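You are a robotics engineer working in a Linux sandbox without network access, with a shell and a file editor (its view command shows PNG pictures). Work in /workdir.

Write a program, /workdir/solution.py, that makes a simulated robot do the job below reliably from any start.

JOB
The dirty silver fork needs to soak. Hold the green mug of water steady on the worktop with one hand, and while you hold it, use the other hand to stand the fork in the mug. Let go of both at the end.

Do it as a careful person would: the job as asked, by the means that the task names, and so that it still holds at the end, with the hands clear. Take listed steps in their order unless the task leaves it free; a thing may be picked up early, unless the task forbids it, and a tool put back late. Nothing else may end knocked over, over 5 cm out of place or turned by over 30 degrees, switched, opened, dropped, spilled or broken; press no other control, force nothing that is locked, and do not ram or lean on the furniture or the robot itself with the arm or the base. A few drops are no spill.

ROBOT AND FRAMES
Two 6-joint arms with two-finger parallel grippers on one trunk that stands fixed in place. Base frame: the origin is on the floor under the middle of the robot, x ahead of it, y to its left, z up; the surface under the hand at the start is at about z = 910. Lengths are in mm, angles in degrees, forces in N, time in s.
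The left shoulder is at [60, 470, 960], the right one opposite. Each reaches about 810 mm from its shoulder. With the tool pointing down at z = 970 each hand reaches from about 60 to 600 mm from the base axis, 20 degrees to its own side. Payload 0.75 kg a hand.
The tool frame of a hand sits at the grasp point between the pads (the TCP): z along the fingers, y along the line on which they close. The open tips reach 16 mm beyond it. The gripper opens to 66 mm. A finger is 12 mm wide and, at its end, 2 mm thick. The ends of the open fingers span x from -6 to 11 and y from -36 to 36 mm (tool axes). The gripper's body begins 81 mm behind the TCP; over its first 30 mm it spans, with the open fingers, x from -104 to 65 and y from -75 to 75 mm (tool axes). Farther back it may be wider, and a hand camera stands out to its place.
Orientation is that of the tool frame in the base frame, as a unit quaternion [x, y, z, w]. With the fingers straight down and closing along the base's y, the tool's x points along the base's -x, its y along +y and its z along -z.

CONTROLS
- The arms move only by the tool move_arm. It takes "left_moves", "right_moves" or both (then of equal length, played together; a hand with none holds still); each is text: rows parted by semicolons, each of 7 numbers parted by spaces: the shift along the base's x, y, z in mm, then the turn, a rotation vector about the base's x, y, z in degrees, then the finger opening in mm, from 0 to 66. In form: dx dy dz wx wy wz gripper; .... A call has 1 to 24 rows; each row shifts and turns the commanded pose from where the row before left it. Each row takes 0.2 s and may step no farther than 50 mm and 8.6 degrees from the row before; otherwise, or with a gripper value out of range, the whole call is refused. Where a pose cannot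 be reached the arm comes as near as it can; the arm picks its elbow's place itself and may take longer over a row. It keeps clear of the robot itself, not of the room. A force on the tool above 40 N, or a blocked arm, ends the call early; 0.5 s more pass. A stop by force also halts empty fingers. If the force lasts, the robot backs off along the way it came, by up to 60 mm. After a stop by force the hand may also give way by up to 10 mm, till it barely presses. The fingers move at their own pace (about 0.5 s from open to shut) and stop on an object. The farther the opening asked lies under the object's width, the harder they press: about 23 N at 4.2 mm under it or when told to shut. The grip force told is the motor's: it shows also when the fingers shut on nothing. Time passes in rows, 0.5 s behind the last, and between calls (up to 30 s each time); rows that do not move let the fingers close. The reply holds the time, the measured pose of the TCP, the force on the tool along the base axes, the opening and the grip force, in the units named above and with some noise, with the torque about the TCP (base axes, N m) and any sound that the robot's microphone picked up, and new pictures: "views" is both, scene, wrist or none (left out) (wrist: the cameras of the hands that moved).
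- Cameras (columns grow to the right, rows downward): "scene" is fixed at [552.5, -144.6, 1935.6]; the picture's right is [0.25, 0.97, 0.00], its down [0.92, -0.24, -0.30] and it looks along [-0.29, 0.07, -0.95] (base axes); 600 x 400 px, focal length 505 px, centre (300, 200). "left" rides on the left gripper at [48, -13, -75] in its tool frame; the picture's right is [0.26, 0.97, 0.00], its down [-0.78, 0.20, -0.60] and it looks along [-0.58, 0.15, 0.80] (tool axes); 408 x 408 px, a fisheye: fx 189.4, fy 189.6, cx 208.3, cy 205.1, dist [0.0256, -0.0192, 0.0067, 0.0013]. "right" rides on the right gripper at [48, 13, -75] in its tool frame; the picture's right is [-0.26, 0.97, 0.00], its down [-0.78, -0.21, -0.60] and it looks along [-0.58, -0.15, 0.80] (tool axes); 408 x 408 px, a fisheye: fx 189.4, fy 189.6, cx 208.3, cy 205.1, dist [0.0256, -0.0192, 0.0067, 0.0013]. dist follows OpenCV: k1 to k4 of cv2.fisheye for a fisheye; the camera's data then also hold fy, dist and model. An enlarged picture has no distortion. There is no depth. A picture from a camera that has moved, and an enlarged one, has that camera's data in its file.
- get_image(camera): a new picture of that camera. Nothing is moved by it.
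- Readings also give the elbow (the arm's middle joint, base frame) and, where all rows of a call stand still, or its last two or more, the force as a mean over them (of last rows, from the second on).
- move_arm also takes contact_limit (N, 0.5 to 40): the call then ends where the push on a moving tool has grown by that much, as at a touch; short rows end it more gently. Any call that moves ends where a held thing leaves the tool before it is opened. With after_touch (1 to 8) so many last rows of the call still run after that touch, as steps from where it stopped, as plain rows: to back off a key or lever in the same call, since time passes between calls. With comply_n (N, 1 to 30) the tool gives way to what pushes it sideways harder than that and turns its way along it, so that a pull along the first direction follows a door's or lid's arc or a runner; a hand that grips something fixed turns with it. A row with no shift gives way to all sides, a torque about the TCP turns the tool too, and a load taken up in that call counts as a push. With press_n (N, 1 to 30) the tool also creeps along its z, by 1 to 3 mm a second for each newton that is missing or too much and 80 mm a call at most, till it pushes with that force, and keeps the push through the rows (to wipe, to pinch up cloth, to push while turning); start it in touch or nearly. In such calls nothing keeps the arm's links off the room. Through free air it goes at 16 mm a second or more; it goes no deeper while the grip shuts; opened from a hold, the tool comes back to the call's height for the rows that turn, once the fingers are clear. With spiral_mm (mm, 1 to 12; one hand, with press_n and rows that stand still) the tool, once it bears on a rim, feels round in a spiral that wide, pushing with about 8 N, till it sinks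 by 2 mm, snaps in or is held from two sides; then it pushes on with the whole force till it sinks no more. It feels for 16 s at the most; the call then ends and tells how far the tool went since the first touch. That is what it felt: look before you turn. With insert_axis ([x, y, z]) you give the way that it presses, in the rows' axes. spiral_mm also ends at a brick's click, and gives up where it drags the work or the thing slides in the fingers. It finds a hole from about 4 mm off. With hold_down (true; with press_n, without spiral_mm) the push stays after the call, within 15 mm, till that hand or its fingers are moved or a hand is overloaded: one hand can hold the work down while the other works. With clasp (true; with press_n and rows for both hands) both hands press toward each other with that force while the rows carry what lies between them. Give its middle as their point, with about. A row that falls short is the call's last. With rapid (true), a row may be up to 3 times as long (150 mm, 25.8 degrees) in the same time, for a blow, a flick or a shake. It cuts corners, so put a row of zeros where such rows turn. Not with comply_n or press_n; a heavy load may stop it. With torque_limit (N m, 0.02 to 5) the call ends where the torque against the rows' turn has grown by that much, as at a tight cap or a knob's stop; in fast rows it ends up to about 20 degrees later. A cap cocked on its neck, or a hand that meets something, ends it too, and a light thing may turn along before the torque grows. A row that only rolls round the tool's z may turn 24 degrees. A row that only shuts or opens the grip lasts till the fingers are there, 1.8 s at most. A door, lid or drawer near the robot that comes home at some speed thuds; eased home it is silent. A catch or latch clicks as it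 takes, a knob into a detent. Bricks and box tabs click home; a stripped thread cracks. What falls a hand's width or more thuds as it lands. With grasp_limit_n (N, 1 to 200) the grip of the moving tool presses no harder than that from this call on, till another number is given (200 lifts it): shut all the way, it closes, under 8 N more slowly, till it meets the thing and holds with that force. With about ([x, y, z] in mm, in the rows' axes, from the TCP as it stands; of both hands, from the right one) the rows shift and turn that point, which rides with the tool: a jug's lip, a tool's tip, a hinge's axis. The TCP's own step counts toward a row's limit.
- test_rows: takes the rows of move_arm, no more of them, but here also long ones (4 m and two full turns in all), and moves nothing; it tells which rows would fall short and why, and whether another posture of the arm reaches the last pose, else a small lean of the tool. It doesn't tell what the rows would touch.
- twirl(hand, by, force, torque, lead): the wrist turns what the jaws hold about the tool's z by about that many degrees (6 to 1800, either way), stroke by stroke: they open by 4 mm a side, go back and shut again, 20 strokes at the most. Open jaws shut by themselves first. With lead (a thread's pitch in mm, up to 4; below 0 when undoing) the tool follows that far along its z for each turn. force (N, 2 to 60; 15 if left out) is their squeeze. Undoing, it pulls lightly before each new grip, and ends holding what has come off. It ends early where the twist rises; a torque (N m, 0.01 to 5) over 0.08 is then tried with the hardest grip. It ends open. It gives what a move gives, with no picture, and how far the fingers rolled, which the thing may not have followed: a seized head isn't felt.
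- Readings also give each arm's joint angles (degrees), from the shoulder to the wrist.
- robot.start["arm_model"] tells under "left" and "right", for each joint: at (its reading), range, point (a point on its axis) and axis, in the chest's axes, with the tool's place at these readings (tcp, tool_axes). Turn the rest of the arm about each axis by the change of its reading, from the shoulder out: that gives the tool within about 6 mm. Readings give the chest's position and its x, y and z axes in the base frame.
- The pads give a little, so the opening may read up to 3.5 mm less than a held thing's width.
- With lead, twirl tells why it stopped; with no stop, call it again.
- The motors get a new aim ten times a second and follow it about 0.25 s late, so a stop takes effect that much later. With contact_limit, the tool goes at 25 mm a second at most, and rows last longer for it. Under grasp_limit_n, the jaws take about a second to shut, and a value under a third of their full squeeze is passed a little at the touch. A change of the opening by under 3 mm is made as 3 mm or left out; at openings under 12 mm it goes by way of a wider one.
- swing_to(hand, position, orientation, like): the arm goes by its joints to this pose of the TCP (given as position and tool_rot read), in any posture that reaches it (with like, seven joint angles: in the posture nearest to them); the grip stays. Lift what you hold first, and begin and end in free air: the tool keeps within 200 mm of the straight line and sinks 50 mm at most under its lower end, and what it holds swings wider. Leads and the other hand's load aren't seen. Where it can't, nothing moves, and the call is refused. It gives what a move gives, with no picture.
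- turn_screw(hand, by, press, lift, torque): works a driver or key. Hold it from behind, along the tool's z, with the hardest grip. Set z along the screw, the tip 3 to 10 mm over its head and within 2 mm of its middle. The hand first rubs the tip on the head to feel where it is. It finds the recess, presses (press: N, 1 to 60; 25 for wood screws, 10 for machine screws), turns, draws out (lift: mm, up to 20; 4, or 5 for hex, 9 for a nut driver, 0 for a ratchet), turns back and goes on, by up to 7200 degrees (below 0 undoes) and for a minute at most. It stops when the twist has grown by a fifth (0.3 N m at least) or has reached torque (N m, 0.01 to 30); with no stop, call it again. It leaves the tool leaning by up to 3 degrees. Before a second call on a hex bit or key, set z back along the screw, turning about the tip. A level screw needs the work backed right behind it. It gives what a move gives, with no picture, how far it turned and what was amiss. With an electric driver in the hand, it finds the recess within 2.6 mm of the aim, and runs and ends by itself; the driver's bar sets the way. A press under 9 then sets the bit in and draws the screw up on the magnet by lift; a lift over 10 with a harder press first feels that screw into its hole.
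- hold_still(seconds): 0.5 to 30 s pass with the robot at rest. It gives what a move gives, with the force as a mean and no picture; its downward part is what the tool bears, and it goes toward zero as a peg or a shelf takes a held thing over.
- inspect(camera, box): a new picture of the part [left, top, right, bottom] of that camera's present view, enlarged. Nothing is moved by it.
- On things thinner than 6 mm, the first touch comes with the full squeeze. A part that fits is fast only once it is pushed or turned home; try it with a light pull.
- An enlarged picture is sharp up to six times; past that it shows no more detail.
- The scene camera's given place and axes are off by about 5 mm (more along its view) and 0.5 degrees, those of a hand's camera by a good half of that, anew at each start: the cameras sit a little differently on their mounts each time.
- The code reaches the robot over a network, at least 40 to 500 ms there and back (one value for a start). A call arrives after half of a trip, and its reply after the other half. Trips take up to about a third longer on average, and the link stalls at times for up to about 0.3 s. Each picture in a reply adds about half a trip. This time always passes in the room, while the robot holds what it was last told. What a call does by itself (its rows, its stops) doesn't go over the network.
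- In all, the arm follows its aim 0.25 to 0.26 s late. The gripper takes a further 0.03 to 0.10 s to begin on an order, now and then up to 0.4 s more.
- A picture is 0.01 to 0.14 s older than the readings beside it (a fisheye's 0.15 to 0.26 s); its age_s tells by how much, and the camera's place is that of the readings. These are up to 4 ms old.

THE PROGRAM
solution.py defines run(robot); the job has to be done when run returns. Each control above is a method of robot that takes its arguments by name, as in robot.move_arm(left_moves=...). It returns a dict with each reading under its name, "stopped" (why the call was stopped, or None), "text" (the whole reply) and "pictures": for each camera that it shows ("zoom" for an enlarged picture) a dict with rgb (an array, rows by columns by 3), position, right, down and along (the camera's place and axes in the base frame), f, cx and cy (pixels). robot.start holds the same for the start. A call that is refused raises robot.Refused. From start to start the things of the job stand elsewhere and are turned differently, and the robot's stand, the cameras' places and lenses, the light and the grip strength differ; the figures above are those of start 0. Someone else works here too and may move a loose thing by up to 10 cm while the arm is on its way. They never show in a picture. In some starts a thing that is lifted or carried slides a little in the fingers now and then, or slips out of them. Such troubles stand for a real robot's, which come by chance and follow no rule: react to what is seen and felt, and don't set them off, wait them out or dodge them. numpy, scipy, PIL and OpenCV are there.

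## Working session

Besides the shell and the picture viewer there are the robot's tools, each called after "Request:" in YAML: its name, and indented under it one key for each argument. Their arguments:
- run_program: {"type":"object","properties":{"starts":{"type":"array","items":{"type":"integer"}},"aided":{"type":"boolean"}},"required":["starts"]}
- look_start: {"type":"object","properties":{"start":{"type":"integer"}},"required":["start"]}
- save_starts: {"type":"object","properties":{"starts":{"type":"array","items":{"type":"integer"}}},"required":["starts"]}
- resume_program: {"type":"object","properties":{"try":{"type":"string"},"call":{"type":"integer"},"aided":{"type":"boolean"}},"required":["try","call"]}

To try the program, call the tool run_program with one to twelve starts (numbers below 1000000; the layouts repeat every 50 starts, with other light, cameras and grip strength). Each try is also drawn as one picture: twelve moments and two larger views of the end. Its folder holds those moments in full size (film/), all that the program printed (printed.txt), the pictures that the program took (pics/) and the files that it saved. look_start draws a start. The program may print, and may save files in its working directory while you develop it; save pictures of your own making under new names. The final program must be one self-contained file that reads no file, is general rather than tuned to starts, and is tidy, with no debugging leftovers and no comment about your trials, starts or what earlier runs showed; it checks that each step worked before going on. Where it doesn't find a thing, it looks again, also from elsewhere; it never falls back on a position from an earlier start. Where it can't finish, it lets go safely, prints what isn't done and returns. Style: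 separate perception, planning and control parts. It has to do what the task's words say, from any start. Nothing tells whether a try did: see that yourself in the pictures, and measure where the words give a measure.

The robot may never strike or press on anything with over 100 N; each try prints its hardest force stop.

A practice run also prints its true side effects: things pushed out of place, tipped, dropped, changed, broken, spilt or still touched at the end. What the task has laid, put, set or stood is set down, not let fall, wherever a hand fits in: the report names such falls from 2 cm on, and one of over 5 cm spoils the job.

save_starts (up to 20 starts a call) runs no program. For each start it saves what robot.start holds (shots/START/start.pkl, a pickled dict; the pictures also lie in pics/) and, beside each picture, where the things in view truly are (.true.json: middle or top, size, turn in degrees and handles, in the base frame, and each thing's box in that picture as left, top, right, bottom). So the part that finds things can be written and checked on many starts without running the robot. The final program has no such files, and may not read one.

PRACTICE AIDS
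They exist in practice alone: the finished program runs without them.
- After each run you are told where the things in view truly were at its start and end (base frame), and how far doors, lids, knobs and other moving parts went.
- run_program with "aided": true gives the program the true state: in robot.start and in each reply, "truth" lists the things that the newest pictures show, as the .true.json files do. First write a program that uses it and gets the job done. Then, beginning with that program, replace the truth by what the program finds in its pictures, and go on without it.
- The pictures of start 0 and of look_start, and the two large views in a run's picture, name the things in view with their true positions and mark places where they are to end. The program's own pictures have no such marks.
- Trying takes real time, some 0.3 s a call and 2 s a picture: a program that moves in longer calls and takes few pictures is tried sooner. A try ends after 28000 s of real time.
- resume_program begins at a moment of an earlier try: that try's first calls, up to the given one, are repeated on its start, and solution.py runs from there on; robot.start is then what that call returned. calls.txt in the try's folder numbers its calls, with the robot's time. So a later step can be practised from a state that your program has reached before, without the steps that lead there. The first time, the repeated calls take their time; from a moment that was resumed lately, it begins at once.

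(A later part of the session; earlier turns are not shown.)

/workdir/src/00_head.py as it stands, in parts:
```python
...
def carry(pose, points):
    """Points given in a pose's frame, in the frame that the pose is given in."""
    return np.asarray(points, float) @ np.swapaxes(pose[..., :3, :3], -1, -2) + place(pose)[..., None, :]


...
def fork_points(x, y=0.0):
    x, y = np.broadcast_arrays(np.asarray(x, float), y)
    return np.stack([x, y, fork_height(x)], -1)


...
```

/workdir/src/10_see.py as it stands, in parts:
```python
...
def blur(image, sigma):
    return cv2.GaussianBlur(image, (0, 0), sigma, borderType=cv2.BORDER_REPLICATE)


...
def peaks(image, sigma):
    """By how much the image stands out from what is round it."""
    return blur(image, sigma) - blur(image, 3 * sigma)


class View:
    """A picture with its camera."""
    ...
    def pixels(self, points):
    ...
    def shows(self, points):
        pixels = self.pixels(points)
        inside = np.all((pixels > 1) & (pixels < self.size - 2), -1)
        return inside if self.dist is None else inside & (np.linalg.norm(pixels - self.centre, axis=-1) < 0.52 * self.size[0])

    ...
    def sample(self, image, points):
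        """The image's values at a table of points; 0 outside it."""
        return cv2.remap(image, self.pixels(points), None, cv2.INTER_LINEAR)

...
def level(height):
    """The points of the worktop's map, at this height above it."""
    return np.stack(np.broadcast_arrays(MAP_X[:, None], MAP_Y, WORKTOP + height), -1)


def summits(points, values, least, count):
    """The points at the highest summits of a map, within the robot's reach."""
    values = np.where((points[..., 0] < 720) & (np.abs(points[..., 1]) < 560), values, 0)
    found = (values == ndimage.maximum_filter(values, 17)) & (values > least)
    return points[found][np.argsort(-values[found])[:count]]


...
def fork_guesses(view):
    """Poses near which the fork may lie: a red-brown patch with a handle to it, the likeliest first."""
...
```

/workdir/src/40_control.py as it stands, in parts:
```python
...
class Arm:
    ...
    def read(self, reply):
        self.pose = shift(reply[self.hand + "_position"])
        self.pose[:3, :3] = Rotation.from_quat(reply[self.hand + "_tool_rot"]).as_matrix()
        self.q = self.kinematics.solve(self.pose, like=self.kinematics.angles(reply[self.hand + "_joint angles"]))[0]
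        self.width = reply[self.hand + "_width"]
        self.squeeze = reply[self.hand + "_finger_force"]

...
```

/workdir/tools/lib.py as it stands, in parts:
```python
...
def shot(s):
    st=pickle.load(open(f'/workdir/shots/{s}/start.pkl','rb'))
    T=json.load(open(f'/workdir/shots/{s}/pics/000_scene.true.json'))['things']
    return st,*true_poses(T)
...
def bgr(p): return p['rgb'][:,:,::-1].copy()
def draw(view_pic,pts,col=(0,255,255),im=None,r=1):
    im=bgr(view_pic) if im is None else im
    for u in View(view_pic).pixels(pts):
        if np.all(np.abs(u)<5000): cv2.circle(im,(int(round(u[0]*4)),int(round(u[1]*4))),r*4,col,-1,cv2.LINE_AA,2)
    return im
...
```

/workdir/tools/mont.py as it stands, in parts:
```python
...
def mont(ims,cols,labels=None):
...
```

```bash
cd /workdir && cat src/30_kin.py src/31_plan.py src/40_control.py
```

```text
# ======================================================================================
# Planning
# ======================================================================================

class Kinematics:
    """One arm as a chain: swivel, shoulder, elbow, forearm roll, wrist bend, tool roll."""

    TOOL_AT_ZERO = np.array([[0, 0, 1, 0], [0, 1, 0, 0], [-1, 0, 0, 0], [0, 0, 0, 1]], float)
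    USED = [0, 1, 3, 4, 5, 6]

    def __init__(self, hand, start):
        model = start["arm_model"][hand]
        points = np.array(model["point"]) + start["chest position"]
        shoulder, elbow, wrist = points[[1, 3, 5]]
        self.hand, self.shoulder = hand, shoulder
        self.upper, self.fore = np.linalg.norm(elbow - shoulder), np.linalg.norm(wrist - elbow)
        self.palm = np.linalg.norm(np.add(model["tcp"], start["chest position"]) - wrist)
        mirror = np.sign(model["axis"][0][2])
        self.signs = np.array([mirror, 1, 1, mirror, 1, mirror])
        self.low, self.high = np.array(model["range"])[self.USED].T
        at = self.angles(model["at"])
        upper = elbow - shoulder
        self.crook = np.degrees(np.arctan2(upper @ heading(at[0]), upper[2])) - at[1]

    def angles(self, reading):
        return np.array(reading)[self.USED] * self.signs

    def joints(self, q):
        """Where the elbow and the wrist are."""
        out = heading(q[..., 0])
        lean, dip = np.radians(q[..., 1:2] + self.crook), np.radians(q[..., 1:2] + q[..., 2:3] - 90)
        elbow = self.shoulder + self.upper * (np.sin(lean) * out + np.cos(lean) * Z)
        return elbow, elbow + self.fore * (np.cos(dip) * out - np.sin(dip) * Z)

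    def forward(self, q):
        q = np.asarray(q, float)
        return (shift(self.joints(q)[1]) @ about(Z, q[..., 0]) @ about(Y, q[..., 1] + q[..., 2] - 90)
                @ about(X, q[..., 3]) @ about(Y, q[..., 4]) @ about(X, q[..., 5])
                @ self.TOOL_AT_ZERO @ shift(self.palm * Z))

    def solve(self, pose, like=None):
        """Joint angles for tool poses, and how much reach is left (below 0: out of reach).

        Of the wrist's two postures it is the one with the less rolled forearm, or the one
        that is nearer to the angles in like."""
        offset = place(pose) - self.palm * pose[..., :3, 2] - self.shoulder
        distance = np.linalg.norm(offset, axis=-1)
        a, b = self.upper, self.fore
        span = np.clip(distance, abs(a - b) + 1, a + b)
        inner = np.degrees(np.arccos(np.clip((a * a + b * b - span ** 2) / (2 * a * b), -1, 1)))
        rise = np.degrees(np.arcsin(offset[..., 2] / distance)
                          + np.arccos(np.clip((a * a + span ** 2 - b * b) / (2 * a * span), -1, 1)))
        swivel, shoulder, elbow = bearing(offset), 90 - rise - self.crook, 180 + self.crook - inner
        m = about(Y, 90 - shoulder - elbow) @ about(Z, -swivel) @ pose @ self.TOOL_AT_ZERO.T
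        bend = np.degrees(np.arccos(np.clip(m[..., 0, 0], -1, 1)))
        roll = np.degrees(np.arctan2(m[..., 1, 0], -m[..., 2, 0]))
        spin = np.degrees(np.arctan2(m[..., 0, 1], m[..., 0, 2]))
        first = np.stack([swivel, shoulder, elbow, roll, bend, spin], -1)
        second = np.stack([swivel, shoulder, elbow, wrap(roll + 180), -bend, wrap(spin + 180)], -1)
        if like is None:
            swap = np.abs(roll) > 135
        else:
            swap = np.abs(second - like).sum(-1) < np.abs(first - like).sum(-1)
        return np.where(swap[..., None], second, first), a + b - distance

    def strain(self, q, spare_reach):
        """A cost that grows toward the limits of the arm and is infinite at them."""
        margin = np.minimum(q - self.low, self.high - q)[..., [0, 1, 3, 4, 5]].min(-1)
        cost = (ramp(margin, 20, 4) + 1.5 * ramp(spare_reach, 55, 8) + 0.8 * ramp(np.abs(q[..., 4]), 22, 0)
                + 0.3 * ramp(-np.abs(q[..., 3]), -80, -140))
        return np.where((margin < 4) | (spare_reach < 5) | (q[..., 2] > self.high[2] - 12), np.inf, cost)

    def balls(self, q, opening, held=None):
        """Balls that cover the gripper, the links, and the fork if it is held at this pose in the tool."""
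        tool = self.forward(q)
        elbow, wrist = self.joints(q)
        links = [wrist + t * (elbow - wrist) for t in (0.17, 0.35, 0.55, 0.78, 1.0)]
        links += [elbow + t * (self.shoulder - elbow) for t in (0.25, 0.5)]
        links = np.stack(links, -2)
        parts = [carry_balls(tool, hand_balls(self.hand, opening)),
                 np.concatenate([links, np.full(links.shape[:-1] + (1,), 38.0)], -1)]
        if held is not None:
            parts.append(carry_balls(tool @ held, fork_balls()))
        return np.concatenate(parts, -2)


def ramp(value, free, full):
    """0 on the far side of free, 1 at full, growing as a square."""
    return np.maximum((free - value) / (free - full), 0.0) ** 2


def clearance(first, second):
    """The least distance between two sets of balls; leading axes are broadcast."""
    middle = np.array([450.0, 0.0, 1000.0, 0.0])
    first, second = (first - middle).astype(np.float32), (second - middle).astype(np.float32)
    a, b = first[..., :3], second[..., :3]
    squares = (a * a).sum(-1)[..., :, None] + (b * b).sum(-1)[..., None, :] - 2 * a @ np.swapaxes(b, -1, -2)
    return (np.sqrt(np.maximum(squares, 0)) - first[..., :, None, 3] - second[..., None, :, 3]).min((-1, -2))


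def mug_clearance(balls, mug):
    """The least distance from the balls to the mug, taken as a solid body with its handle."""
    local = carry(inverse(mug), balls[..., :3])
    side, above = np.hypot(local[..., 0], local[..., 1]) - MUG_RADIUS, local[..., 2] - MUG_HEIGHT
    body = np.hypot(np.maximum(side, 0), np.maximum(above, 0)) + np.minimum(np.maximum(side, above), 0)
    handle = carry_balls(mug, np.column_stack([HANDLE_LINE[::2], np.full(7, HANDLE_WIDTH / 2)]))
    return np.minimum((body - balls[..., 3]).min(-1), clearance(balls, handle))


def height(balls):
    """How far the lowest of the balls is above the worktop."""
    return (balls[..., 2] - balls[..., 3]).min(-1) - WORKTOP


# ---- The ways to take the fork, to hold the mug and to stand the fork in it ----------

FORK_OPENING = 34.0                     # how far the fingers are open round the fork
HOLD_KINDS = ("astride its handle", "through its handle", "by its wall")
HOLD_OPENINGS = (44.0, 30.0, 30.0)      # how far the fingers are open round the mug, for each kind
HOLD_WIDTHS = (14.0, 10.0, 6.0)
BACK_OFF = 65.0                         # from how far back a hand looks at what it is to take
HOVER = 22.0                            # how high the tines wait above the rim
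DEPTH = MUG_HEIGHT - MUG_FLOOR


def other(hand):
    return HANDS[1 - HANDS.index(hand)]


def fork_grip(along, pitch, cant, flip):
    """The tool's pose in the fork's frame, with the finger ends down at the worktop.

    along: where the fingers cross the handle; pitch: the angle from the tines' direction down
    to the fingers'; cant: the lean to the side; flip: 180 turns the camera to the other side."""
    tool = about(X, cant) @ about(Y, pitch) @ Kinematics.TOOL_AT_ZERO @ about(Z, flip)
    slope = np.abs(tool[..., 2, 0])
    tips = np.stack(np.broadcast_arrays(
        along + 3 * tool[..., 0, 2], 0.0, TIP_HALF_WIDTH * slope + 5 * np.abs(tool[..., 2, 1])), -1)
    return shift(tips) @ tool @ shift(-TIP_REACH * Z)


def mug_grips():
    """Ways to hold the mug: tool poses in its frame, their costs, and the index of their kind."""
    slope, swing, flip = grid((25, 35, 45, 55, 65, 78, 90), (-36, -24, -12, 0, 12, 24, 36), (0, 180))
    arc = np.minimum(slope, 58)
    bar = np.array([52.0, 0, 60.5]) + 21.3 * about(Y, -arc)[..., :3, 0]
    astride = (shift(bar) @ about(Z, 180.0) @ about(Y, arc) @ about(Z, swing) @ about(Y, slope - arc), flip,
               0.5 * (swing / 30) ** 2 + 0.3 * ((slope - 45) / 40) ** 2)
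    slope, swing, flip = grid((26, 34, 42, 50), (-92, -78, -64, -50, 50, 64, 78, 92), (0, 180))
    through = (shift([72.5, 0, 57.0]) @ about(Z, 180 + swing) @ about(Y, slope), flip,
               0.9 + 0.3 * (swing / 90) ** 2 + 0.3 * ((slope - 30) / 20) ** 2)
    where, side, slope, flip = grid(np.arange(45, 316, 15), (-90, 90), (36, 44, 54, 66, 80), (0, 180))
    wall = (MUG_BORE + 1) * heading(where) + (MUG_HEIGHT - 5) * Z
    pinch = (shift(wall) @ about(Z, where + side) @ about(Y, slope), flip, 1.8 + 0.4 * ((slope - 60) / 20) ** 2)
    kinds = (astride, through, pinch)
    return (np.concatenate([pose @ Kinematics.TOOL_AT_ZERO @ about(Z, flip) @ shift(-4 * Z) for pose, flip, _ in kinds]),
            np.concatenate([cost + 0.15 * (flip > 0) for _, flip, cost in kinds]),
            np.concatenate([np.full(len(cost), k) for k, (_, _, cost) in enumerate(kinds)]))


def fork_in_mug(facing, toward, lean):
    """The fork's pose with its tips on the mug's floor, relative to the middle of the mug's foot.

    It faces one way, and its handle leans toward another way by the angle lean."""
    upright = about(Z, facing) @ about(Y, 90.0 + FORK_RISE) @ shift(-FORK_TIP)
    aside = 0.5 * DEPTH * np.tan(np.radians(lean))
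    tips = MUG_FLOOR * Z - np.asarray(aside)[..., None] * heading(toward) + 5 * heading(facing)
    return shift(tips) @ about(heading(toward + 90), lean) @ upright


def fork_on_way(final, rise):
    """The fork's pose when its tips are this far above their final place, and nearer the middle."""
    share = min(rise / DEPTH, 1.0)
    return shift((spot(final, FORK_TIP) - 5 * final[..., :3, 2]) * [-share, -share, 0] + rise * Z) @ final


def backed_off(tool, distance=BACK_OFF):
    return tool @ shift(-distance * Z)


def cheapest(cost, count):
    order = np.argsort(cost)[:count]
    return order[np.isfinite(cost[order])]


@dataclass
class Holds:
    """Ways to hold the mug, one in each row."""
    grips: np.ndarray
    costs: np.ndarray
    kinds: np.ndarray
    balls: np.ndarray     # of the arm that holds
    leaving: np.ndarray   # of that arm as it lets go and backs off


@dataclass
class Finish:
    """How the job is ended, once the fork is in a hand."""
    cost: float
    hold: np.ndarray      # the holding tool in the mug's frame
    kind: int
    final: np.ndarray     # the fork, as fork_in_mug gives it
    info: tuple = ()


@dataclass
class Pick:
    """Which hand takes the fork and how; with lay_at, only to lay it there for a better grip."""
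    cost: float
    hand: str
    grip: np.ndarray
    lay_at: np.ndarray = None
    info: tuple = ()


class Planner:
    def __init__(self, start):
        self.arms = {hand: Kinematics(hand, start) for hand in HANDS}
        self.worktop = None

    def line(self, hand, poses):
        """Joint angles and the cost for tool poses that are passed in turn (first axis)."""
        arm = self.arms[hand]
        q, spare = arm.solve(poses, like=arm.solve(poses[0])[0])
        jump = np.abs(np.diff(q, axis=0)).max((0, -1))
        return q, np.where(jump > 100, np.inf, arm.strain(q, spare).max(0) + 0.8 * ramp(-jump, -25, -100))

    def picks(self, hand, tools, mug):
        """The cost of taking the fork, or laying it down, with each of these tool poses."""
        q, cost = self.line(hand, np.stack([tools, backed_off(tools), shift(25 * Z) @ tools]))
        usable = cost < 4
        cost[~usable] = np.inf
        if usable.any():
            balls = self.arms[hand].balls(q[:2, usable], 50.0)
            near, low = mug_clearance(balls, mug).min(0), height(balls[0, :, FINGER_BALLS:])
            cost[usable] += np.where((near < 12) | (low < 8), np.inf,
                                     ramp(near, 45, 12) + 0.7 * ramp(low, 40, 8) + self.worktop.risk(balls[0]))
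        return cost

    def holds(self, hand, mug, count=36):
        """The best ways for this hand to hold the mug."""
        arm = self.arms[hand]
        grips, cost, kinds = mug_grips()
        q, strain = self.line(hand, np.stack([mug @ grips, backed_off(mug @ grips)]))
        balls = np.concatenate([arm.balls(q[0, kinds == k], width) for k, width in enumerate(HOLD_WIDTHS)])
        near, low = mug_clearance(balls[:, FINGER_BALLS:], mug), height(balls[:, FINGER_BALLS:])
        cost += strain + np.where((near < 12) | (low < 20), np.inf, 0.5 * ramp(low, 60, 20) + self.worktop.risk(balls))
        best = np.concatenate([cheapest(np.where(kinds == k, cost, np.inf), count) for k in range(len(HOLD_KINDS))])
        leaving = np.concatenate(list(arm.balls(q[:, best], 30.0)), -2)
        return Holds(grips[best], cost[best], kinds[best], balls[best], leaving)

    def finish(self, hand, held, mug, holds, count=50):
        """The best way to stand the fork, which this hand holds at the pose held, in the held mug."""
        arm, foot = self.arms[hand], shift(place(mug))
        facing, side, lean = np.concatenate([
            grid(np.arange(0, 360, 15), (0, 40, -40, 90, -90, 140, -140, 180), (8, 16, 23)),
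            grid(np.arange(0, 360, 5), (0,), (27, 31))], 1)
        final = fork_in_mug(facing, facing + side, lean)
        tools = [foot @ fork_on_way(final, rise) @ inverse(held) for rise in (0, DEPTH / 2, DEPTH + HOVER)]
        q, cost = self.line(hand, np.stack([backed_off(tools[0], 45)] + tools))
        cost += 0.5 * ((lean - 19) / 11) ** 2 + 0.4 * np.abs(np.sin(np.radians(side)))
        usable = np.flatnonzero(np.isfinite(cost))
        if not len(usable) or not len(holds.costs):
            return None
        balls = arm.balls(q[1, usable], FORK_OPENING)
        near, low = mug_clearance(balls, mug), height(balls)
        cost[usable] += np.where((near < 8) | (low < 25), np.inf,
                                 ramp(near, 25, 8) + 0.5 * ramp(low, 80, 25) + self.worktop.risk(balls))
        spread = [cheapest(np.where(facing // 30 == sector, cost, np.inf), 4) for sector in range(12)]
        best = np.unique(np.concatenate(spread + [cheapest(cost, count // 2)]))
        if not len(best):
            return None
        swept = arm.balls(q[1:, best], FORK_OPENING, held)
        swept[:, :, -len(fork_balls()):, 3] -= 8
        swept = np.concatenate(list(swept), -2)
        at_rest = foot @ fork_in_mug(facing[best], (facing + side)[best], np.full(len(best), 33.0))
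        room = np.stack([clearance(one, holds.balls) for one in swept])
        after = clearance(carry_balls(at_rest, fork_balls()[:5])[:, None], holds.leaving[None])
        total = cost[best, None] + holds.costs + 2 * ramp(room, 35, 8) + ramp(after, 35, 8)
        total[(room < 8) | (after < 8)] = np.inf
        i, j = np.unravel_index(np.argmin(total), total.shape)
        if not np.isfinite(total[i, j]):
            return None
        k = best[i]
        return Finish(total[i, j], holds.grips[j], int(holds.kinds[j]), final[k], ('HTW'[holds.kinds[j]], int(facing[k]), int(side[k]), int(lean[k]), round(float(room[i, j])), round(float(holds.costs[j]), 1), round(float(cost[k]), 1)))

    def useful_grips(self, mug):
        """The grips on the fork with which the job can be ended: (cost, hand, along, pitch, flip)."""
        found = []
        for hand in HANDS:
            holds = self.holds(other(hand), mug)
            for along, pitches, extra in ((-40, (48, 60, 75, 90, 105), 0.0), (-62, (44, 52, 62), 0.8)):
                for pitch, flip in itertools.product(pitches, (180, 0)):
                    finish = self.finish(hand, inverse(fork_grip(along, pitch, 0.0, flip)), mug, holds)
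                    if finish:
                        found.append((finish.cost + extra + 0.2 * (flip == 0), hand, along, pitch, flip, finish.info))
                if found and min(found)[0] < 1.5:
                    break
        return sorted(found)

    def pick(self, fork, mug, may_lay=True):
        """The best way to take the fork from where it lies, or None."""
        grips = self.useful_grips(mug)
        options = []
        cants = np.array([0.0, -5, 5, -10, 10, -15, 15])
        for cost, hand, along, pitch, flip, info in grips:
            tools = fork_grip(along, pitch, cants, flip)
            costs = cost + self.picks(hand, fork @ tools, mug) + (cants / 10) ** 2 * (0.8 if along > -50 else 2.0)
            options.append(Pick(costs.min(), hand, tools[costs.argmin()], None, (along, pitch, flip, int(cants[costs.argmin()])) + info))
        if grips and may_lay and min(o.cost for o in options) > grips[0][0] + 1.5:
            options += self.detours(fork, mug, grips[:6])
        return min((o for o in options if np.isfinite(o.cost)), key=lambda o: o.cost, default=None)

    def detours(self, fork, mug, grips):
        """Ways to lay the fork where one of these grips can take it."""
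        x, y, yaw = grid(np.arange(290, 560, 30), np.arange(-330, 331, 30), np.arange(0, 360, 20))
        spots = standing(x, y, yaw)
        balls = carry_balls(spots, fork_balls())
        free = (self.worktop.room(balls, apart_from=fork) > 25) & (mug_clearance(balls, mug) > 50)
        spots = spots[free]
        if not len(spots):
            return []
        then = np.min([cost + self.picks(hand, spots @ fork_grip(along, pitch, 0.0, flip), mug)
                       for cost, hand, along, pitch, flip, _ in grips], 0)
        then += 1.5 + np.linalg.norm(place(spots) - place(fork), axis=-1) / 600
        best = cheapest(then, 400)
        spots, then = spots[best], then[best]
        along, pitch, cant, flip = grid((-25, 0), (48, 60, 75, 90, 105, 120, 132), (-27, -18, -9, 0, 9, 18, 27), (0, 180))
        tools = fork_grip(along, pitch, cant, flip)
        options = []
        for hand in HANDS:
            first = self.picks(hand, fork @ tools, mug) + (cant / np.where(along < -10, 12, 22)) ** 2 + 0.1 * (along > -10)
            for k in cheapest(first, 24 if len(spots) else 0):
                total = first[k] + then + self.picks(hand, spots @ tools[k], mug)
                q = self.arms[hand].solve(np.concatenate([[fork], spots]) @ tools[k])[0]
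                total += np.abs(q[1:] - q[0]).max(-1) / 300
                options.append(Pick(total.min(), hand, tools[k], spots[total.argmin()], ('lay', along[k], pitch[k], cant[k], flip[k], round(first[k], 1), round(then[total.argmin()], 1))))
        return options

    def route(self, hand, start, goal, opening, mug, others, held=None):
        """Joint angles from start to goal that keep the arm, and the fork in it, clear of things."""
        arm = self.arms[hand]

        def room(q):
            balls = arm.balls(q, opening, held)
            return np.stack([height(balls), mug_clearance(balls, mug), clearance(balls, others),
                             self.worktop.headroom(balls)], -1)

        def trouble(path):
            wanted = np.minimum(room(path[[0, -1]]), 45.0) - 3
            sweep = np.cumsum(np.linalg.norm(np.diff(path, axis=0, prepend=path[:1]) * [2, 2, 2, 1, 1, 1], axis=-1))
            ease = np.minimum(wanted[0] + 0.6 * sweep[:, None], wanted[1] + 0.6 * (sweep[-1] - sweep[:, None]))
            lack = np.maximum(np.minimum(ease, 45.0) - room(path), 0).max(0)
            tool = arm.forward(path)
            cost = lack @ [1, 1, 1, 0.3] + sweep[-1] / 40 + max(place(tool)[:, 2].max() - WORKTOP - 330, 0) / 10
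            if held is not None:
                cost += np.maximum(self.worktop.front + 60 - place(tool @ held)[:, 0], 0).max() / 8
            return cost

        def through(*corners):
            legs = [np.linspace(a, b, 2 + int(np.abs(b - a).max() / 4))[1:] for a, b in zip(corners, corners[1:])]
            return np.concatenate([[corners[0]]] + legs)

        def raised(q, by):
            return np.clip(q + by * np.array([0, -1, -0.2, 0, 0, 0]), arm.low + 4, arm.high - 4)

        paths = [through(start, goal)]
        paths += [through(start, raised((start + goal) / 2, by), goal) for by in (6, 14, 24)]
        paths += [through(start, raised(start, a), raised(goal, b), goal)
                  for a, b in itertools.product((0, 7, 15, 26), repeat=2) if a or b]
        for share, by in itertools.product((0, 1), (0, 10, 22)):
            corner = np.concatenate([(start, goal)[share][:3], (goal, start)[share][3:]])
            paths.append(through(start, raised((start, goal)[0], by), raised(corner, by), raised(goal, by), goal))
        return min(paths, key=trouble)


# ======================================================================================
# Control
# ======================================================================================

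class Arm:
    """Moves one arm. Its joints are soft and stick, so the command has to lead each joint by
    its play in the way that it goes, and every move starts from where the tool was read."""

    ROWS = 24

    def __init__(self, robot, kinematics):
        self.robot, self.kinematics, self.hand = robot, kinematics, kinematics.hand
        self.opening, self.lead = OPEN, np.zeros(6)
        self.read(robot.start)

    @staticmethod
    def play(q):
        """How far the command must be ahead of each joint to move it."""
        return np.array([0.1, 1.0 + 0.013 * q[1], 0.6, 0.3, 0.35, 0.05])

    @staticmethod
    def sag(q):
        """How far the command must be off each joint to bear the arm's weight."""
        return np.array([0.0, -0.8 - 0.02 * q[1], 0.0, 0.0, 0.0, 0.0])

    def read(self, reply):
        self.pose = shift(reply[self.hand + "_position"])
        self.pose[:3, :3] = Rotation.from_quat(reply[self.hand + "_tool_rot"]).as_matrix()
        self.q = self.kinematics.solve(self.pose, like=self.kinematics.angles(reply[self.hand + "_joint angles"]))[0]
        self.width = reply[self.hand + "_width"]
        self.squeeze = reply[self.hand + "_finger_force"]

    def balls(self, held=None):
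        return self.kinematics.balls(self.q, self.width, held)

    def send(self, steps, **options):
        """Command these steps, one a row. Returns why the arm was stopped, or None."""
        for first in range(0, len(steps), self.ROWS):
            rows = ";".join(" ".join(f"{v:.3f}" for v in (*step, self.opening))
                            for step in steps[first:first + self.ROWS])
            reply = self.robot.move_arm(**{self.hand + "_moves": rows}, **options)
            self.read(reply)
            if reply["stopped"]:
                self.lead = np.clip(-self.sag(self.q), -self.play(self.q), self.play(self.q))
                return reply["stopped"]
        return None

    def track(self, path):
        """Go through these joint angles, one set a row."""
        lead, aims = self.lead, [self.q + self.lead + self.sag(self.q)]
        for before, q in zip([self.q] + list(path), path):
            lead = np.clip(lead + 12 * (q - before), -self.play(q), self.play(q))
            aims.append(q + lead + self.sag(q))
        poses, steps = self.kinematics.forward(aims), []
        for step in map(gap, poses, poses[1:]):
            parts = int(max(np.linalg.norm(step[:3]) / 36, np.linalg.norm(step[3:]) / 7)) + 1
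            steps += [step / parts] * parts
        stopped = self.send(steps + [np.zeros(6)])
        if not stopped:
            self.lead = np.clip(path[-1] + lead - self.q, -self.play(self.q), self.play(self.q))
        return stopped

    def follow(self, path, pace=28.0):
        """Go along a path of joint angles at about pace mm a row, easing in and out."""
        path = np.concatenate([[self.q], path[1:]])
        poses = self.kinematics.forward(path)
        legs = np.array(list(map(gap, poses, poses[1:])))
        lengths = np.max([np.linalg.norm(legs[:, :3], axis=1), 4.5 * np.linalg.norm(legs[:, 3:], axis=1),
                          4 * np.abs(np.diff(path, axis=0)).max(1)], 0) / pace + 1e-6
        marks = np.concatenate([[0], np.cumsum(lengths)])
        rows = int(np.ceil(marks[-1])) + (2 if marks[-1] > 2 else 1)
        speeds = np.minimum(np.minimum(np.arange(rows) + 0.4, rows - 0.3 - np.arange(rows)) / 2, 1)
        passed = np.cumsum(speeds) / speeds.sum() * marks[-1]
        return self.track(np.stack([np.interp(passed, marks, joint) for joint in path.T], -1))

    def straight(self, goal, pace=15.0):
        """Go to the goal along a straight line."""
        step, path = gap(self.pose, goal), [self.q]
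        for share in np.linspace(0, 1, 2 + int(np.abs(step).max() / 6))[1:]:
            path.append(self.kinematics.solve(nudge(self.pose, share * step), like=path[-1])[0])
        return self.follow(np.array(path), pace)

    def go(self, goal, pace=15.0, within=2.5, tries=5):
        """Go straight to the goal, again while the soft joints leave the tool off it."""
        lag = np.zeros(3)
        for _ in range(tries):
            stopped = self.straight(goal, pace)
            error = gap(self.pose, goal)
            lag += error[:3]
            if stopped or np.linalg.norm(lag) > 35 or np.linalg.norm(error * [1, 1, 1, 1.5, 1.5, 1.5]) < within:
                break
        return stopped

    def sink(self, rows=8):
        """Creep straight down while nothing bears the tool. Returns how far it sank."""
        pose, q = self.pose, self.q
        self.send(np.zeros((rows, 6)), press_n=3, insert_axis=[0, 0, -1])
        self.lead = np.clip(self.lead + 12 * (self.q - q), -self.play(q), self.play(q))
        return place(pose)[2] - place(self.pose)[2]

    def touch_down(self, floor):
        """Creep down till the tool, or what it holds, rests on something. False if it passes the floor."""
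        while self.sink() > 0.8:
            if place(self.pose)[2] < floor:
                return False
        return True

    def grip(self, opening, rows=3, **options):
        self.opening = opening
        return self.send(np.zeros((rows, 6)), **options)
```

```bash
cd /workdir && cat tools/aided1.py tools/dev.py tools/lib.py tools/v.py tools/v2.py tools/last.sh tools/build.sh; cat /tmp/t3.py
```

```text
class W:
    front=300
    def risk(s,b): return np.zeros(b.shape[:-2])
    def room(s,b,apart_from=None): return (b[...,0]-b[...,3]).min(-1)-300
    def headroom(s,b): return np.full(b.shape[:-2],99.)
def proj(pic,P):
    d=np.asarray(P,float)-pic['position'];x,y,z=d@pic['right'],d@pic['down'],d@pic['along']
    if 'dist' in pic:
        r=np.hypot(x,y)+1e-9;t=np.arctan2(r,z);k=pic['dist'];td=t*(1+k[0]*t**2+k[1]*t**4+k[2]*t**6+k[3]*t**8)
        return np.stack([pic['cx']+pic['f']*td*x/r,pic['cy']+pic['fy']*td*y/r],-1)
    return np.stack([pic['cx']+pic['f']*x/z,pic['cy']+pic['f']*y/z],-1)
LOG=[]
def print(*a): LOG.append(' '.join(map(str,a)))
def run(robot):
    R=Rec(robot)
    try: aided(R)
    finally: R.save();open('log.txt','w').write('\n'.join(LOG)+'\n')
def aided(R):
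    P=Planner(R.start);P.worktop=W();A={h:Arm(R,P.arms[h]) for h in HANDS};R.arms=A
    scene=R.start['pictures']['scene']
    def zoom(cam,pts,pad,tag):
        R.tag=tag
        pic=scene if cam=='scene' else R.get_image(camera=cam)['pictures'][cam]
        u=proj(pic,pts);H,Wd=pic['rgb'].shape[:2];lo=np.clip(u.min(0)-pad,0,[Wd-20,H-20]);hi=np.clip(u.max(0)+pad,lo+20,[Wd,H])
        R.inspect(camera=cam,box=[int(v) for v in (*lo,*hi)]);R.tag=''
    def mugpts(m): return carry(m,[(x,y,z) for x in(-40,78) for y in(-40,40) for z in (0,95)])
    def forkpts(f): return carry(f,fork_balls()[:,:3])
    def travel(h,goal,mug,held=None):
        a=A[h];q=P.arms[h].solve(goal)[0]
        st=a.follow(P.route(h,a.q,q,a.width,mug,A[other(h)].balls(),held))
        if st: print('STOP',st[:70]);return st
        if np.abs(a.q-q).max()>10: print('posture off',a.q,q)
        if np.linalg.norm(gap(a.pose,goal)[:3])>6: a.go(goal,within=6)
    def park(h,mug):
        A[h].opening=OPEN
        travel(h,shift([290,470 if h=='left' else -470,1150])@about(Y,90.)@Kinematics.TOOL_AT_ZERO,mug)
    def truth():
        R.tag='survey';T=R.get_image(camera='scene')['truth'];R.tag='';f=true_fork(T)
        return true_mug(T),standing(*f['centre'][:2],f['yaw'])
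    def tf():
        f=true_fork(R.truth);m=true_mug(R.truth)
        return ('F %d %d %d y%d t%d z%d'%(*f['centre'],f['yaw'],f['tilt'],f['foot_top_z'][0]) if f else 'F-')+(' M-' if m is None else ' M %d %d y%d'%(*place(m)[:2],yaw_of(m)))
    mug=true_mug(R.start['truth'])
    for h in HANDS: park(h,mug)
    for attempt in range(6):
        mug,fork=truth()
        zoom('scene',mugpts(mug),8,'scene_mug');zoom('scene',forkpts(fork),12,'scene_fork')
        pk=P.pick(fork,mug);print('plan',pk.cost.round(1),pk.hand,[x if isinstance(x,str) else float(x) for x in pk.info],tf())
        a=A[pk.hand];h=pk.hand;tool=fork@pk.grip
        travel(h,backed_off(tool),mug)
        zoom(h,forkpts(fork),15,'pre_fork')
        f=true_fork(R.truth)
        if np.linalg.norm(f['centre'][:2]-place(fork)[:2])>5 or abs(wrap(f['yaw']-yaw_of(fork)))>3:
            print('fork moved',tf());park(h,mug);continue
        a.opening=FORK_OPENING
        a.go(shift(16*Z)@tool,within=4);zoom(h,forkpts(fork),15,'near_fork')
        R.tag='touch';ok=a.touch_down(place(tool)[2]-15);print('touch',ok,gap(tool,a.pose),R.log[-1][h+'_force'])
        R.tag='close';a.grip(0,rows=4,press_n=3,insert_axis=[0,0,-1]);print('closed',a.width,a.squeeze,gap(tool,a.pose),R.log[-1][h+'_force'],tf())
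        held=inverse(pk.grip);R.tag='lift'
        a.go(shift(30*Z)@tool,pace=8,within=5);zoom(h,forkpts(a.pose@held),15,'lifted');print('lifted',a.width,tf())
        if a.width<2: park(h,mug);continue
        if pk.lay_at is None:
            o=other(h);b=A[o]
            fin=P.finish(h,held,mug,P.holds(o,mug));print('finish',fin.info)
            foot=shift(place(mug));way=lambda r:foot@fork_on_way(fin.final,r)@inverse(held)
            R.tag='carry';travel(h,way(DEPTH+HOVER+5),mug,held);print('hover',a.width,tf())
            if a.width<2: park(h,mug);continue
            break
        goal=pk.lay_at@pk.grip
        travel(h,shift(30*Z)@goal,mug,held)
        if a.width<2: park(h,mug);continue
        a.go(shift(12*Z)@goal,within=4)
        R.tag='lay';ok=a.touch_down(place(goal)[2]-15);print('laid',ok,gap(goal,a.pose),a.width,tf())
        a.grip(30);a.go(backed_off(goal),within=6);print(tf(),place(pk.lay_at),yaw_of(pk.lay_at));park(h,mug)
    else: print('no pick');return
    for attempt in range(3):
        R.tag='';b.opening=OPEN;travel(o,backed_off(mug@fin.hold),mug)
        R.note(held=held,hand=h,mug=mug,fin=vars(fin))
        zoom(o,mugpts(mug),10,'pre_mug');zoom(o,np.vstack([mugpts(mug),forkpts(a.pose@held)]),10,'pre_both')
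        m2=true_mug(R.truth)
        if m2 is None or np.linalg.norm(place(m2)-place(mug))<4: break
        print('mug moved',tf());mug=m2;foot=shift(place(mug))
        fin=P.finish(h,held,mug,P.holds(o,mug));print('finish',fin and fin.info)
        if fin is None: return
        park(o,mug);travel(h,way(DEPTH+HOVER+5),mug,held)
    b.opening=HOLD_OPENINGS[fin.kind];R.tag='approach'
    b.go(backed_off(mug@fin.hold,28),within=3.5);zoom(o,mugpts(mug),10,'near_mug');b.go(mug@fin.hold,pace=8,within=3.5);print('at mug',gap(mug@fin.hold,b.pose))
    R.tag='hold';b.grip(0,rows=6,grasp_limit_n=12);print('hold',b.width,b.squeeze,tf())
    head=forkpts(a.pose@held)[6:]
    zoom('scene',np.vstack([mugpts(mug),head]),8,'hover_scene');zoom(h,forkpts(a.pose@held),15,'hover_own');zoom(o,np.vstack([mugpts(mug),head]),10,'hover_holder')
    print('want',spot(a.pose@held,[0,0,11]),tf())
    R.tag='down';a.go(way(DEPTH/2),pace=10,within=4);a.go(way(16),pace=8,within=4)
    R.tag='floor';ok=a.touch_down(place(way(0))[2]-20);print('floor',ok,gap(way(0),a.pose),a.width,R.log[-1][h+'_force'],tf())
    zoom(h,np.vstack([mugpts(mug),forkpts(a.pose@held)]),10,'in_own')
    R.tag='release';a.grip(FORK_OPENING);print('released',tf())
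    a.go(backed_off(a.pose,50),pace=8,within=6);zoom('scene',mugpts(mug),25,'stood');zoom(h,mugpts(mug),40,'stood_own');zoom(o,mugpts(mug),40,'stood_holder');print('clear',tf())
    b.grip(30);b.go(backed_off(mug@fin.hold),pace=10,within=6);zoom(o,mugpts(mug),40,'end_holder')
    R.tag='end';R.get_image(camera='scene');print('end',tf())
# ---------------- dev only ----------------
import pickle
class Rec:
    def __init__(s,robot):
        s.r=robot;s.start=robot.start;s.Refused=robot.Refused;s.log=[];s.tag='';s.truth=robot.start.get('truth');s.arms=None;s.seen={}
        s.keep('start',{},robot.start)
    def keep(s,name,kw,r):
        d={k:v for k,v in r.items() if k not in('pictures','text')}
        d['pictures']={c:{**{k:v for k,v in p.items() if k!='rgb'},'png':cv2.imencode('.png',p['rgb'])[1]} for c,p in r.get('pictures',{}).items()}
        d['call']=name;d['kw']=kw;d['tag']=s.tag
        if s.arms: d['poses']={h:a.pose.copy() for h,a in s.arms.items()};d['widths']={h:a.width for h,a in s.arms.items()}
        if r.get('truth'): s.truth=r['truth']
        s.log.append(d)
    def __getattr__(s,name):
        def f(**kw):
            r=getattr(s.r,name)(**kw);s.keep(name,kw,r);return r
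        return f
    def note(s,**kw): s.log.append(dict(call='note',tag=s.tag,pictures={},**kw))
    def save(s): pickle.dump(s.log,open('log.pkl','wb'))
def true_mug(T):
    m=[t for t in T if t['name']=='dirty mug' and t['foot_top_z'][0]<914.5]
    if m: m=m[0];c=np.array(m['centre'])-18.8*heading(m['yaw']);return standing(c[0],c[1],m['yaw'])
def true_fork(T):
    f=[t for t in T if t['name']=='dirty fork']
    return f[0] if f else None
np.set_printoptions(precision=1,suppress=True,linewidth=170)
import glob,pickle,json,sys,time
sys.path.insert(0,'/workdir/tools')
for f in sorted(glob.glob('/workdir/src/*.py')): exec(compile(open(f).read(),f,'exec'))
np.set_printoptions(precision=1,suppress=True,linewidth=170)
def shot(s):
    st=pickle.load(open(f'/workdir/shots/{s}/start.pkl','rb'))
    T=json.load(open(f'/workdir/shots/{s}/pics/000_scene.true.json'))['things']
    return st,*true_poses(T)
def true_poses(T):
    m=[t for t in T if t['name']=='dirty mug' and t['foot_top_z'][0]<914]
    f=[t for t in T if t['name']=='dirty fork']
    mug=fork=None
    if m: m=m[0];c=np.array(m['centre'])-18.8*heading(m['yaw']);mug=standing(c[0],c[1],m['yaw'])
    if f: f=f[0];fork=standing(*f['centre'][:2],f['yaw'])
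    return mug,fork
from mont import mont
def load(run):
    if isinstance(run,int): run=glob.glob(f'/workdir/runs/{run:03d}_*')[0]
    L=pickle.load(open(run+'/log.pkl','rb'))
    for d in L:
        for p in d['pictures'].values(): p['rgb']=cv2.imdecode(p.pop('png'),1)
    return L
def pics(L,tag): return [(d,p) for d in L if d['tag']==tag for c,p in d['pictures'].items() if c=='zoom']
def bgr(p): return p['rgb'][:,:,::-1].copy()
def draw(view_pic,pts,col=(0,255,255),im=None,r=1):
    im=bgr(view_pic) if im is None else im
    for u in View(view_pic).pixels(pts):
        if np.all(np.abs(u)<5000): cv2.circle(im,(int(round(u[0]*4)),int(round(u[1]*4))),r*4,col,-1,cv2.LINE_AA,2)
    return im
def sq(im): return cv2.resize(im,(400,400)) if im.shape[1]<500 else cv2.resize(im,(400,267))
def tfork(T):
    f=[t for t in T if t['name']=='dirty fork'];return f[0] if f else None
exec(open('/workdir/tools/lib.py').read())
run=sys.argv[1];tags=sys.argv[2].split(',')
L=load('/workdir/runs/'+run)
ims=[];lab=[]
for i,d in enumerate(L):
    if (d['tag'] in tags or tags==['all']) and 'zoom' in d['pictures']:
        im=bgr(d['pictures']['zoom']);ims.append(cv2.resize(im,None,fx=400/im.shape[0],fy=400/im.shape[0]) if im.shape[1]<500 else im[:,100:500]);lab.append(f"{i} {d['tag']}")
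cv2.imwrite('/workdir/view/v.png',mont(ims,int(sys.argv[3]) if len(sys.argv)>3 else 4,lab))
exec(open('/workdir/tools/lib.py').read())
tags=sys.argv[1].split(',');ims=[];lab=[]
for run in sys.argv[2:]:
    L=load('/workdir/runs/'+run)
    for t in tags:
        P=pics(L,t)
        if not P: ims.append(np.zeros((400,400,3),np.uint8));lab.append('');continue
        im=bgr(P[-1][1]);ims.append(cv2.resize(im,None,fx=400/im.shape[0],fy=400/im.shape[0]) if im.shape[1]<500 else im[:,100:500]);lab.append(f"{run[4:]} {t}")
cv2.imwrite('/workdir/view/v.png',mont(ims,len(tags),lab))
#!/bin/bash
cd /workdir; for d in $(ls -d runs/* | tail -${1:-1}); do echo "== $d"; cut -c1-${2:-220} $d/printed.txt $(ls $d/log.txt 2>/dev/null); done
#!/bin/bash
cd /workdir; cat src/*.py "$@" > solution.py
exec(open('/workdir/tools/lib.py').read())
for s in range(40):
    st,mug,fork=shot(s);v=View(st['pictures']['scene']);t=time.time()
    G=fork_guesses(v);t=time.time()-t
    e=[(int(np.linalg.norm(place(g)-place(fork))),int(wrap(yaw_of(g)-yaw_of(fork)))) for g in G]
    M=mug_guesses(v);m=[int(np.linalg.norm(place(g)-place(mug))) for g in M]
    r=[]
    for g in M[:2]:
        pose,a,b=fit_mug(v,g,30,known_turn=False);r.append(f'{np.linalg.norm(place(pose)-place(mug)):.0f} {wrap(yaw_of(pose)-yaw_of(mug)):.0f} ({a:.2f} {b:.2f})')
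    print(s,e[:2],round(t,1),m,r,'' if v.shows(carry(fork,fork_points([-97,97.]))).all() else 'FORK CUT')
```

```bash
cd /workdir && cat tools/mont.py && cat > /tmp/m.py <<'E'
exec(open('/workdir/tools/lib.py').read())
S=list(map(int,sys.argv[1:]));ims=[]
for s in S:
    st,mug,fork=shot(s);im=bgr(st['pictures']['scene']);ims.append(im)
cv2.imwrite('/workdir/view/v.png',mont(ims,3,list(map(str,S))))
E
python3 /tmp/m.py 1 10 15 20 27 35 38 7 2
```

```text
import sys,cv2,numpy as np
def mont(ims,cols,labels=None):
    h=max(i.shape[0] for i in ims);w=max(i.shape[1] for i in ims)
    rows=(len(ims)+cols-1)//cols
    M=np.zeros((rows*h,cols*w,3),np.uint8)
    for k,i in enumerate(ims):
        i=i.copy()
        if labels: cv2.putText(i,str(labels[k]),(5,18),0,0.6,(0,255,255),2)
        M[k//cols*h:k//cols*h+i.shape[0],k%cols*w:k%cols*w+i.shape[1]]=i
    return M
if __name__=='__main__':
    out=sys.argv[1];cols=int(sys.argv[2]);fs=sys.argv[3:]
    cv2.imwrite(out,mont([cv2.imread(f) for f in fs],cols,[f[-28:] for f in fs]))
```

View /workdir/view/v.png

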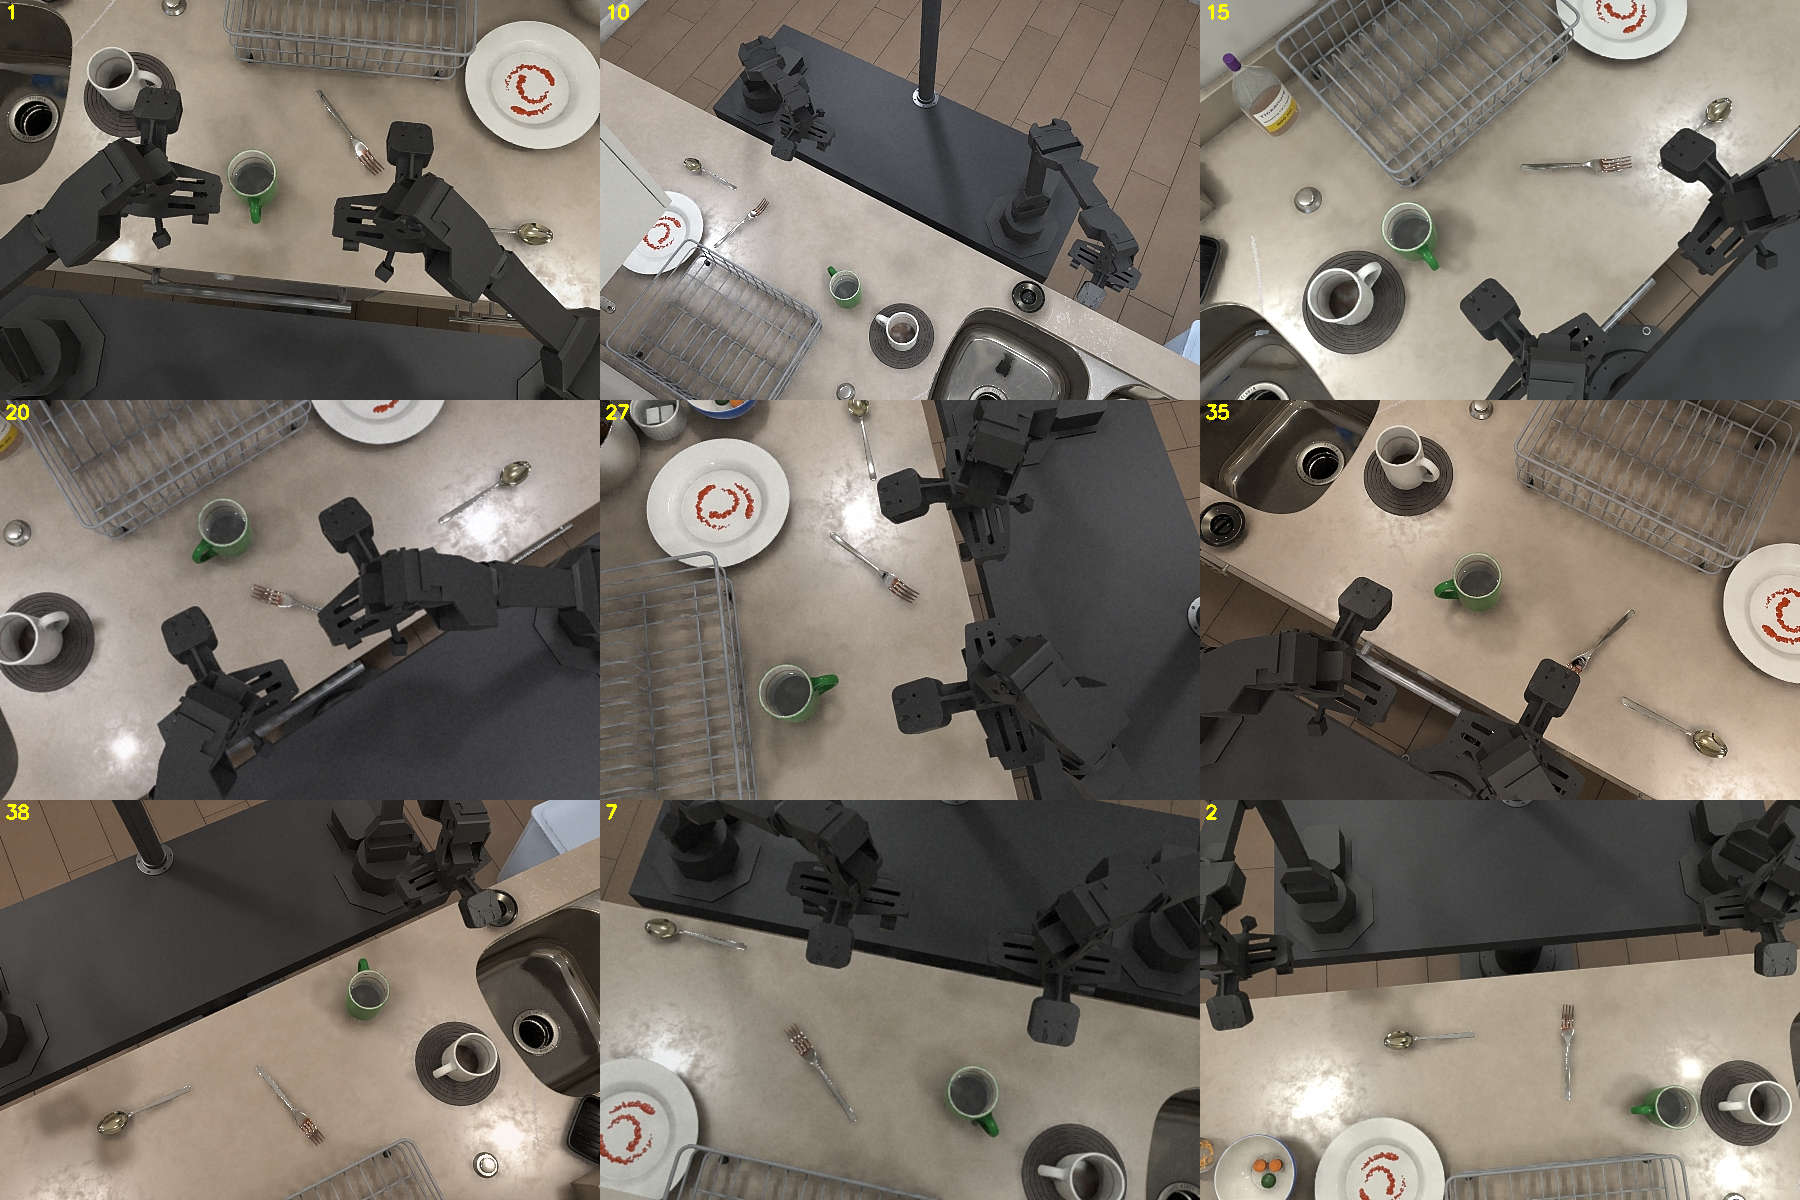

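```bash
cd /workdir && cat > /tmp/m.py <<'E'
exec(open('/workdir/tools/lib.py').read())
S=list(map(int,sys.argv[1:]));ims=[]
for s in S:
    st,mug,fork=shot(s);p=st['pictures']['scene'];view=View(p);im=bgr(p)
    points = level(7)
    redness = view.sample(blur(np.clip(view.redness, 0.04, 0.35), 1.0), points)
    shown = view.shows(points)
    pk=peaks(np.where(shown, redness, np.median(redness[shown])), 2)
    P=summits(points,pk,0.006,10)
    for k,q in enumerate(P):
        u=view.pixels(q);cv2.putText(im,str(k),(int(u[0]),int(u[1])),0,0.5,(255,0,0),2)
    for k,g in enumerate(fork_guesses(view)):
        draw(p,carry(g,fork_points(np.arange(-97,60,8.))),[(0,0,255),(0,255,255),(0,255,0),(255,255,0)][k],im)
    ims.append(im)
    ims.append(cv2.cvtColor(np.clip(view.redness*600,0,255).astype(np.uint8),cv2.COLOR_GRAY2BGR))
cv2.imwrite('/workdir/view/v.png',mont(ims,2))
E
python3 /tmp/m.py 1 10 15 27
```

```text
(no output)
```

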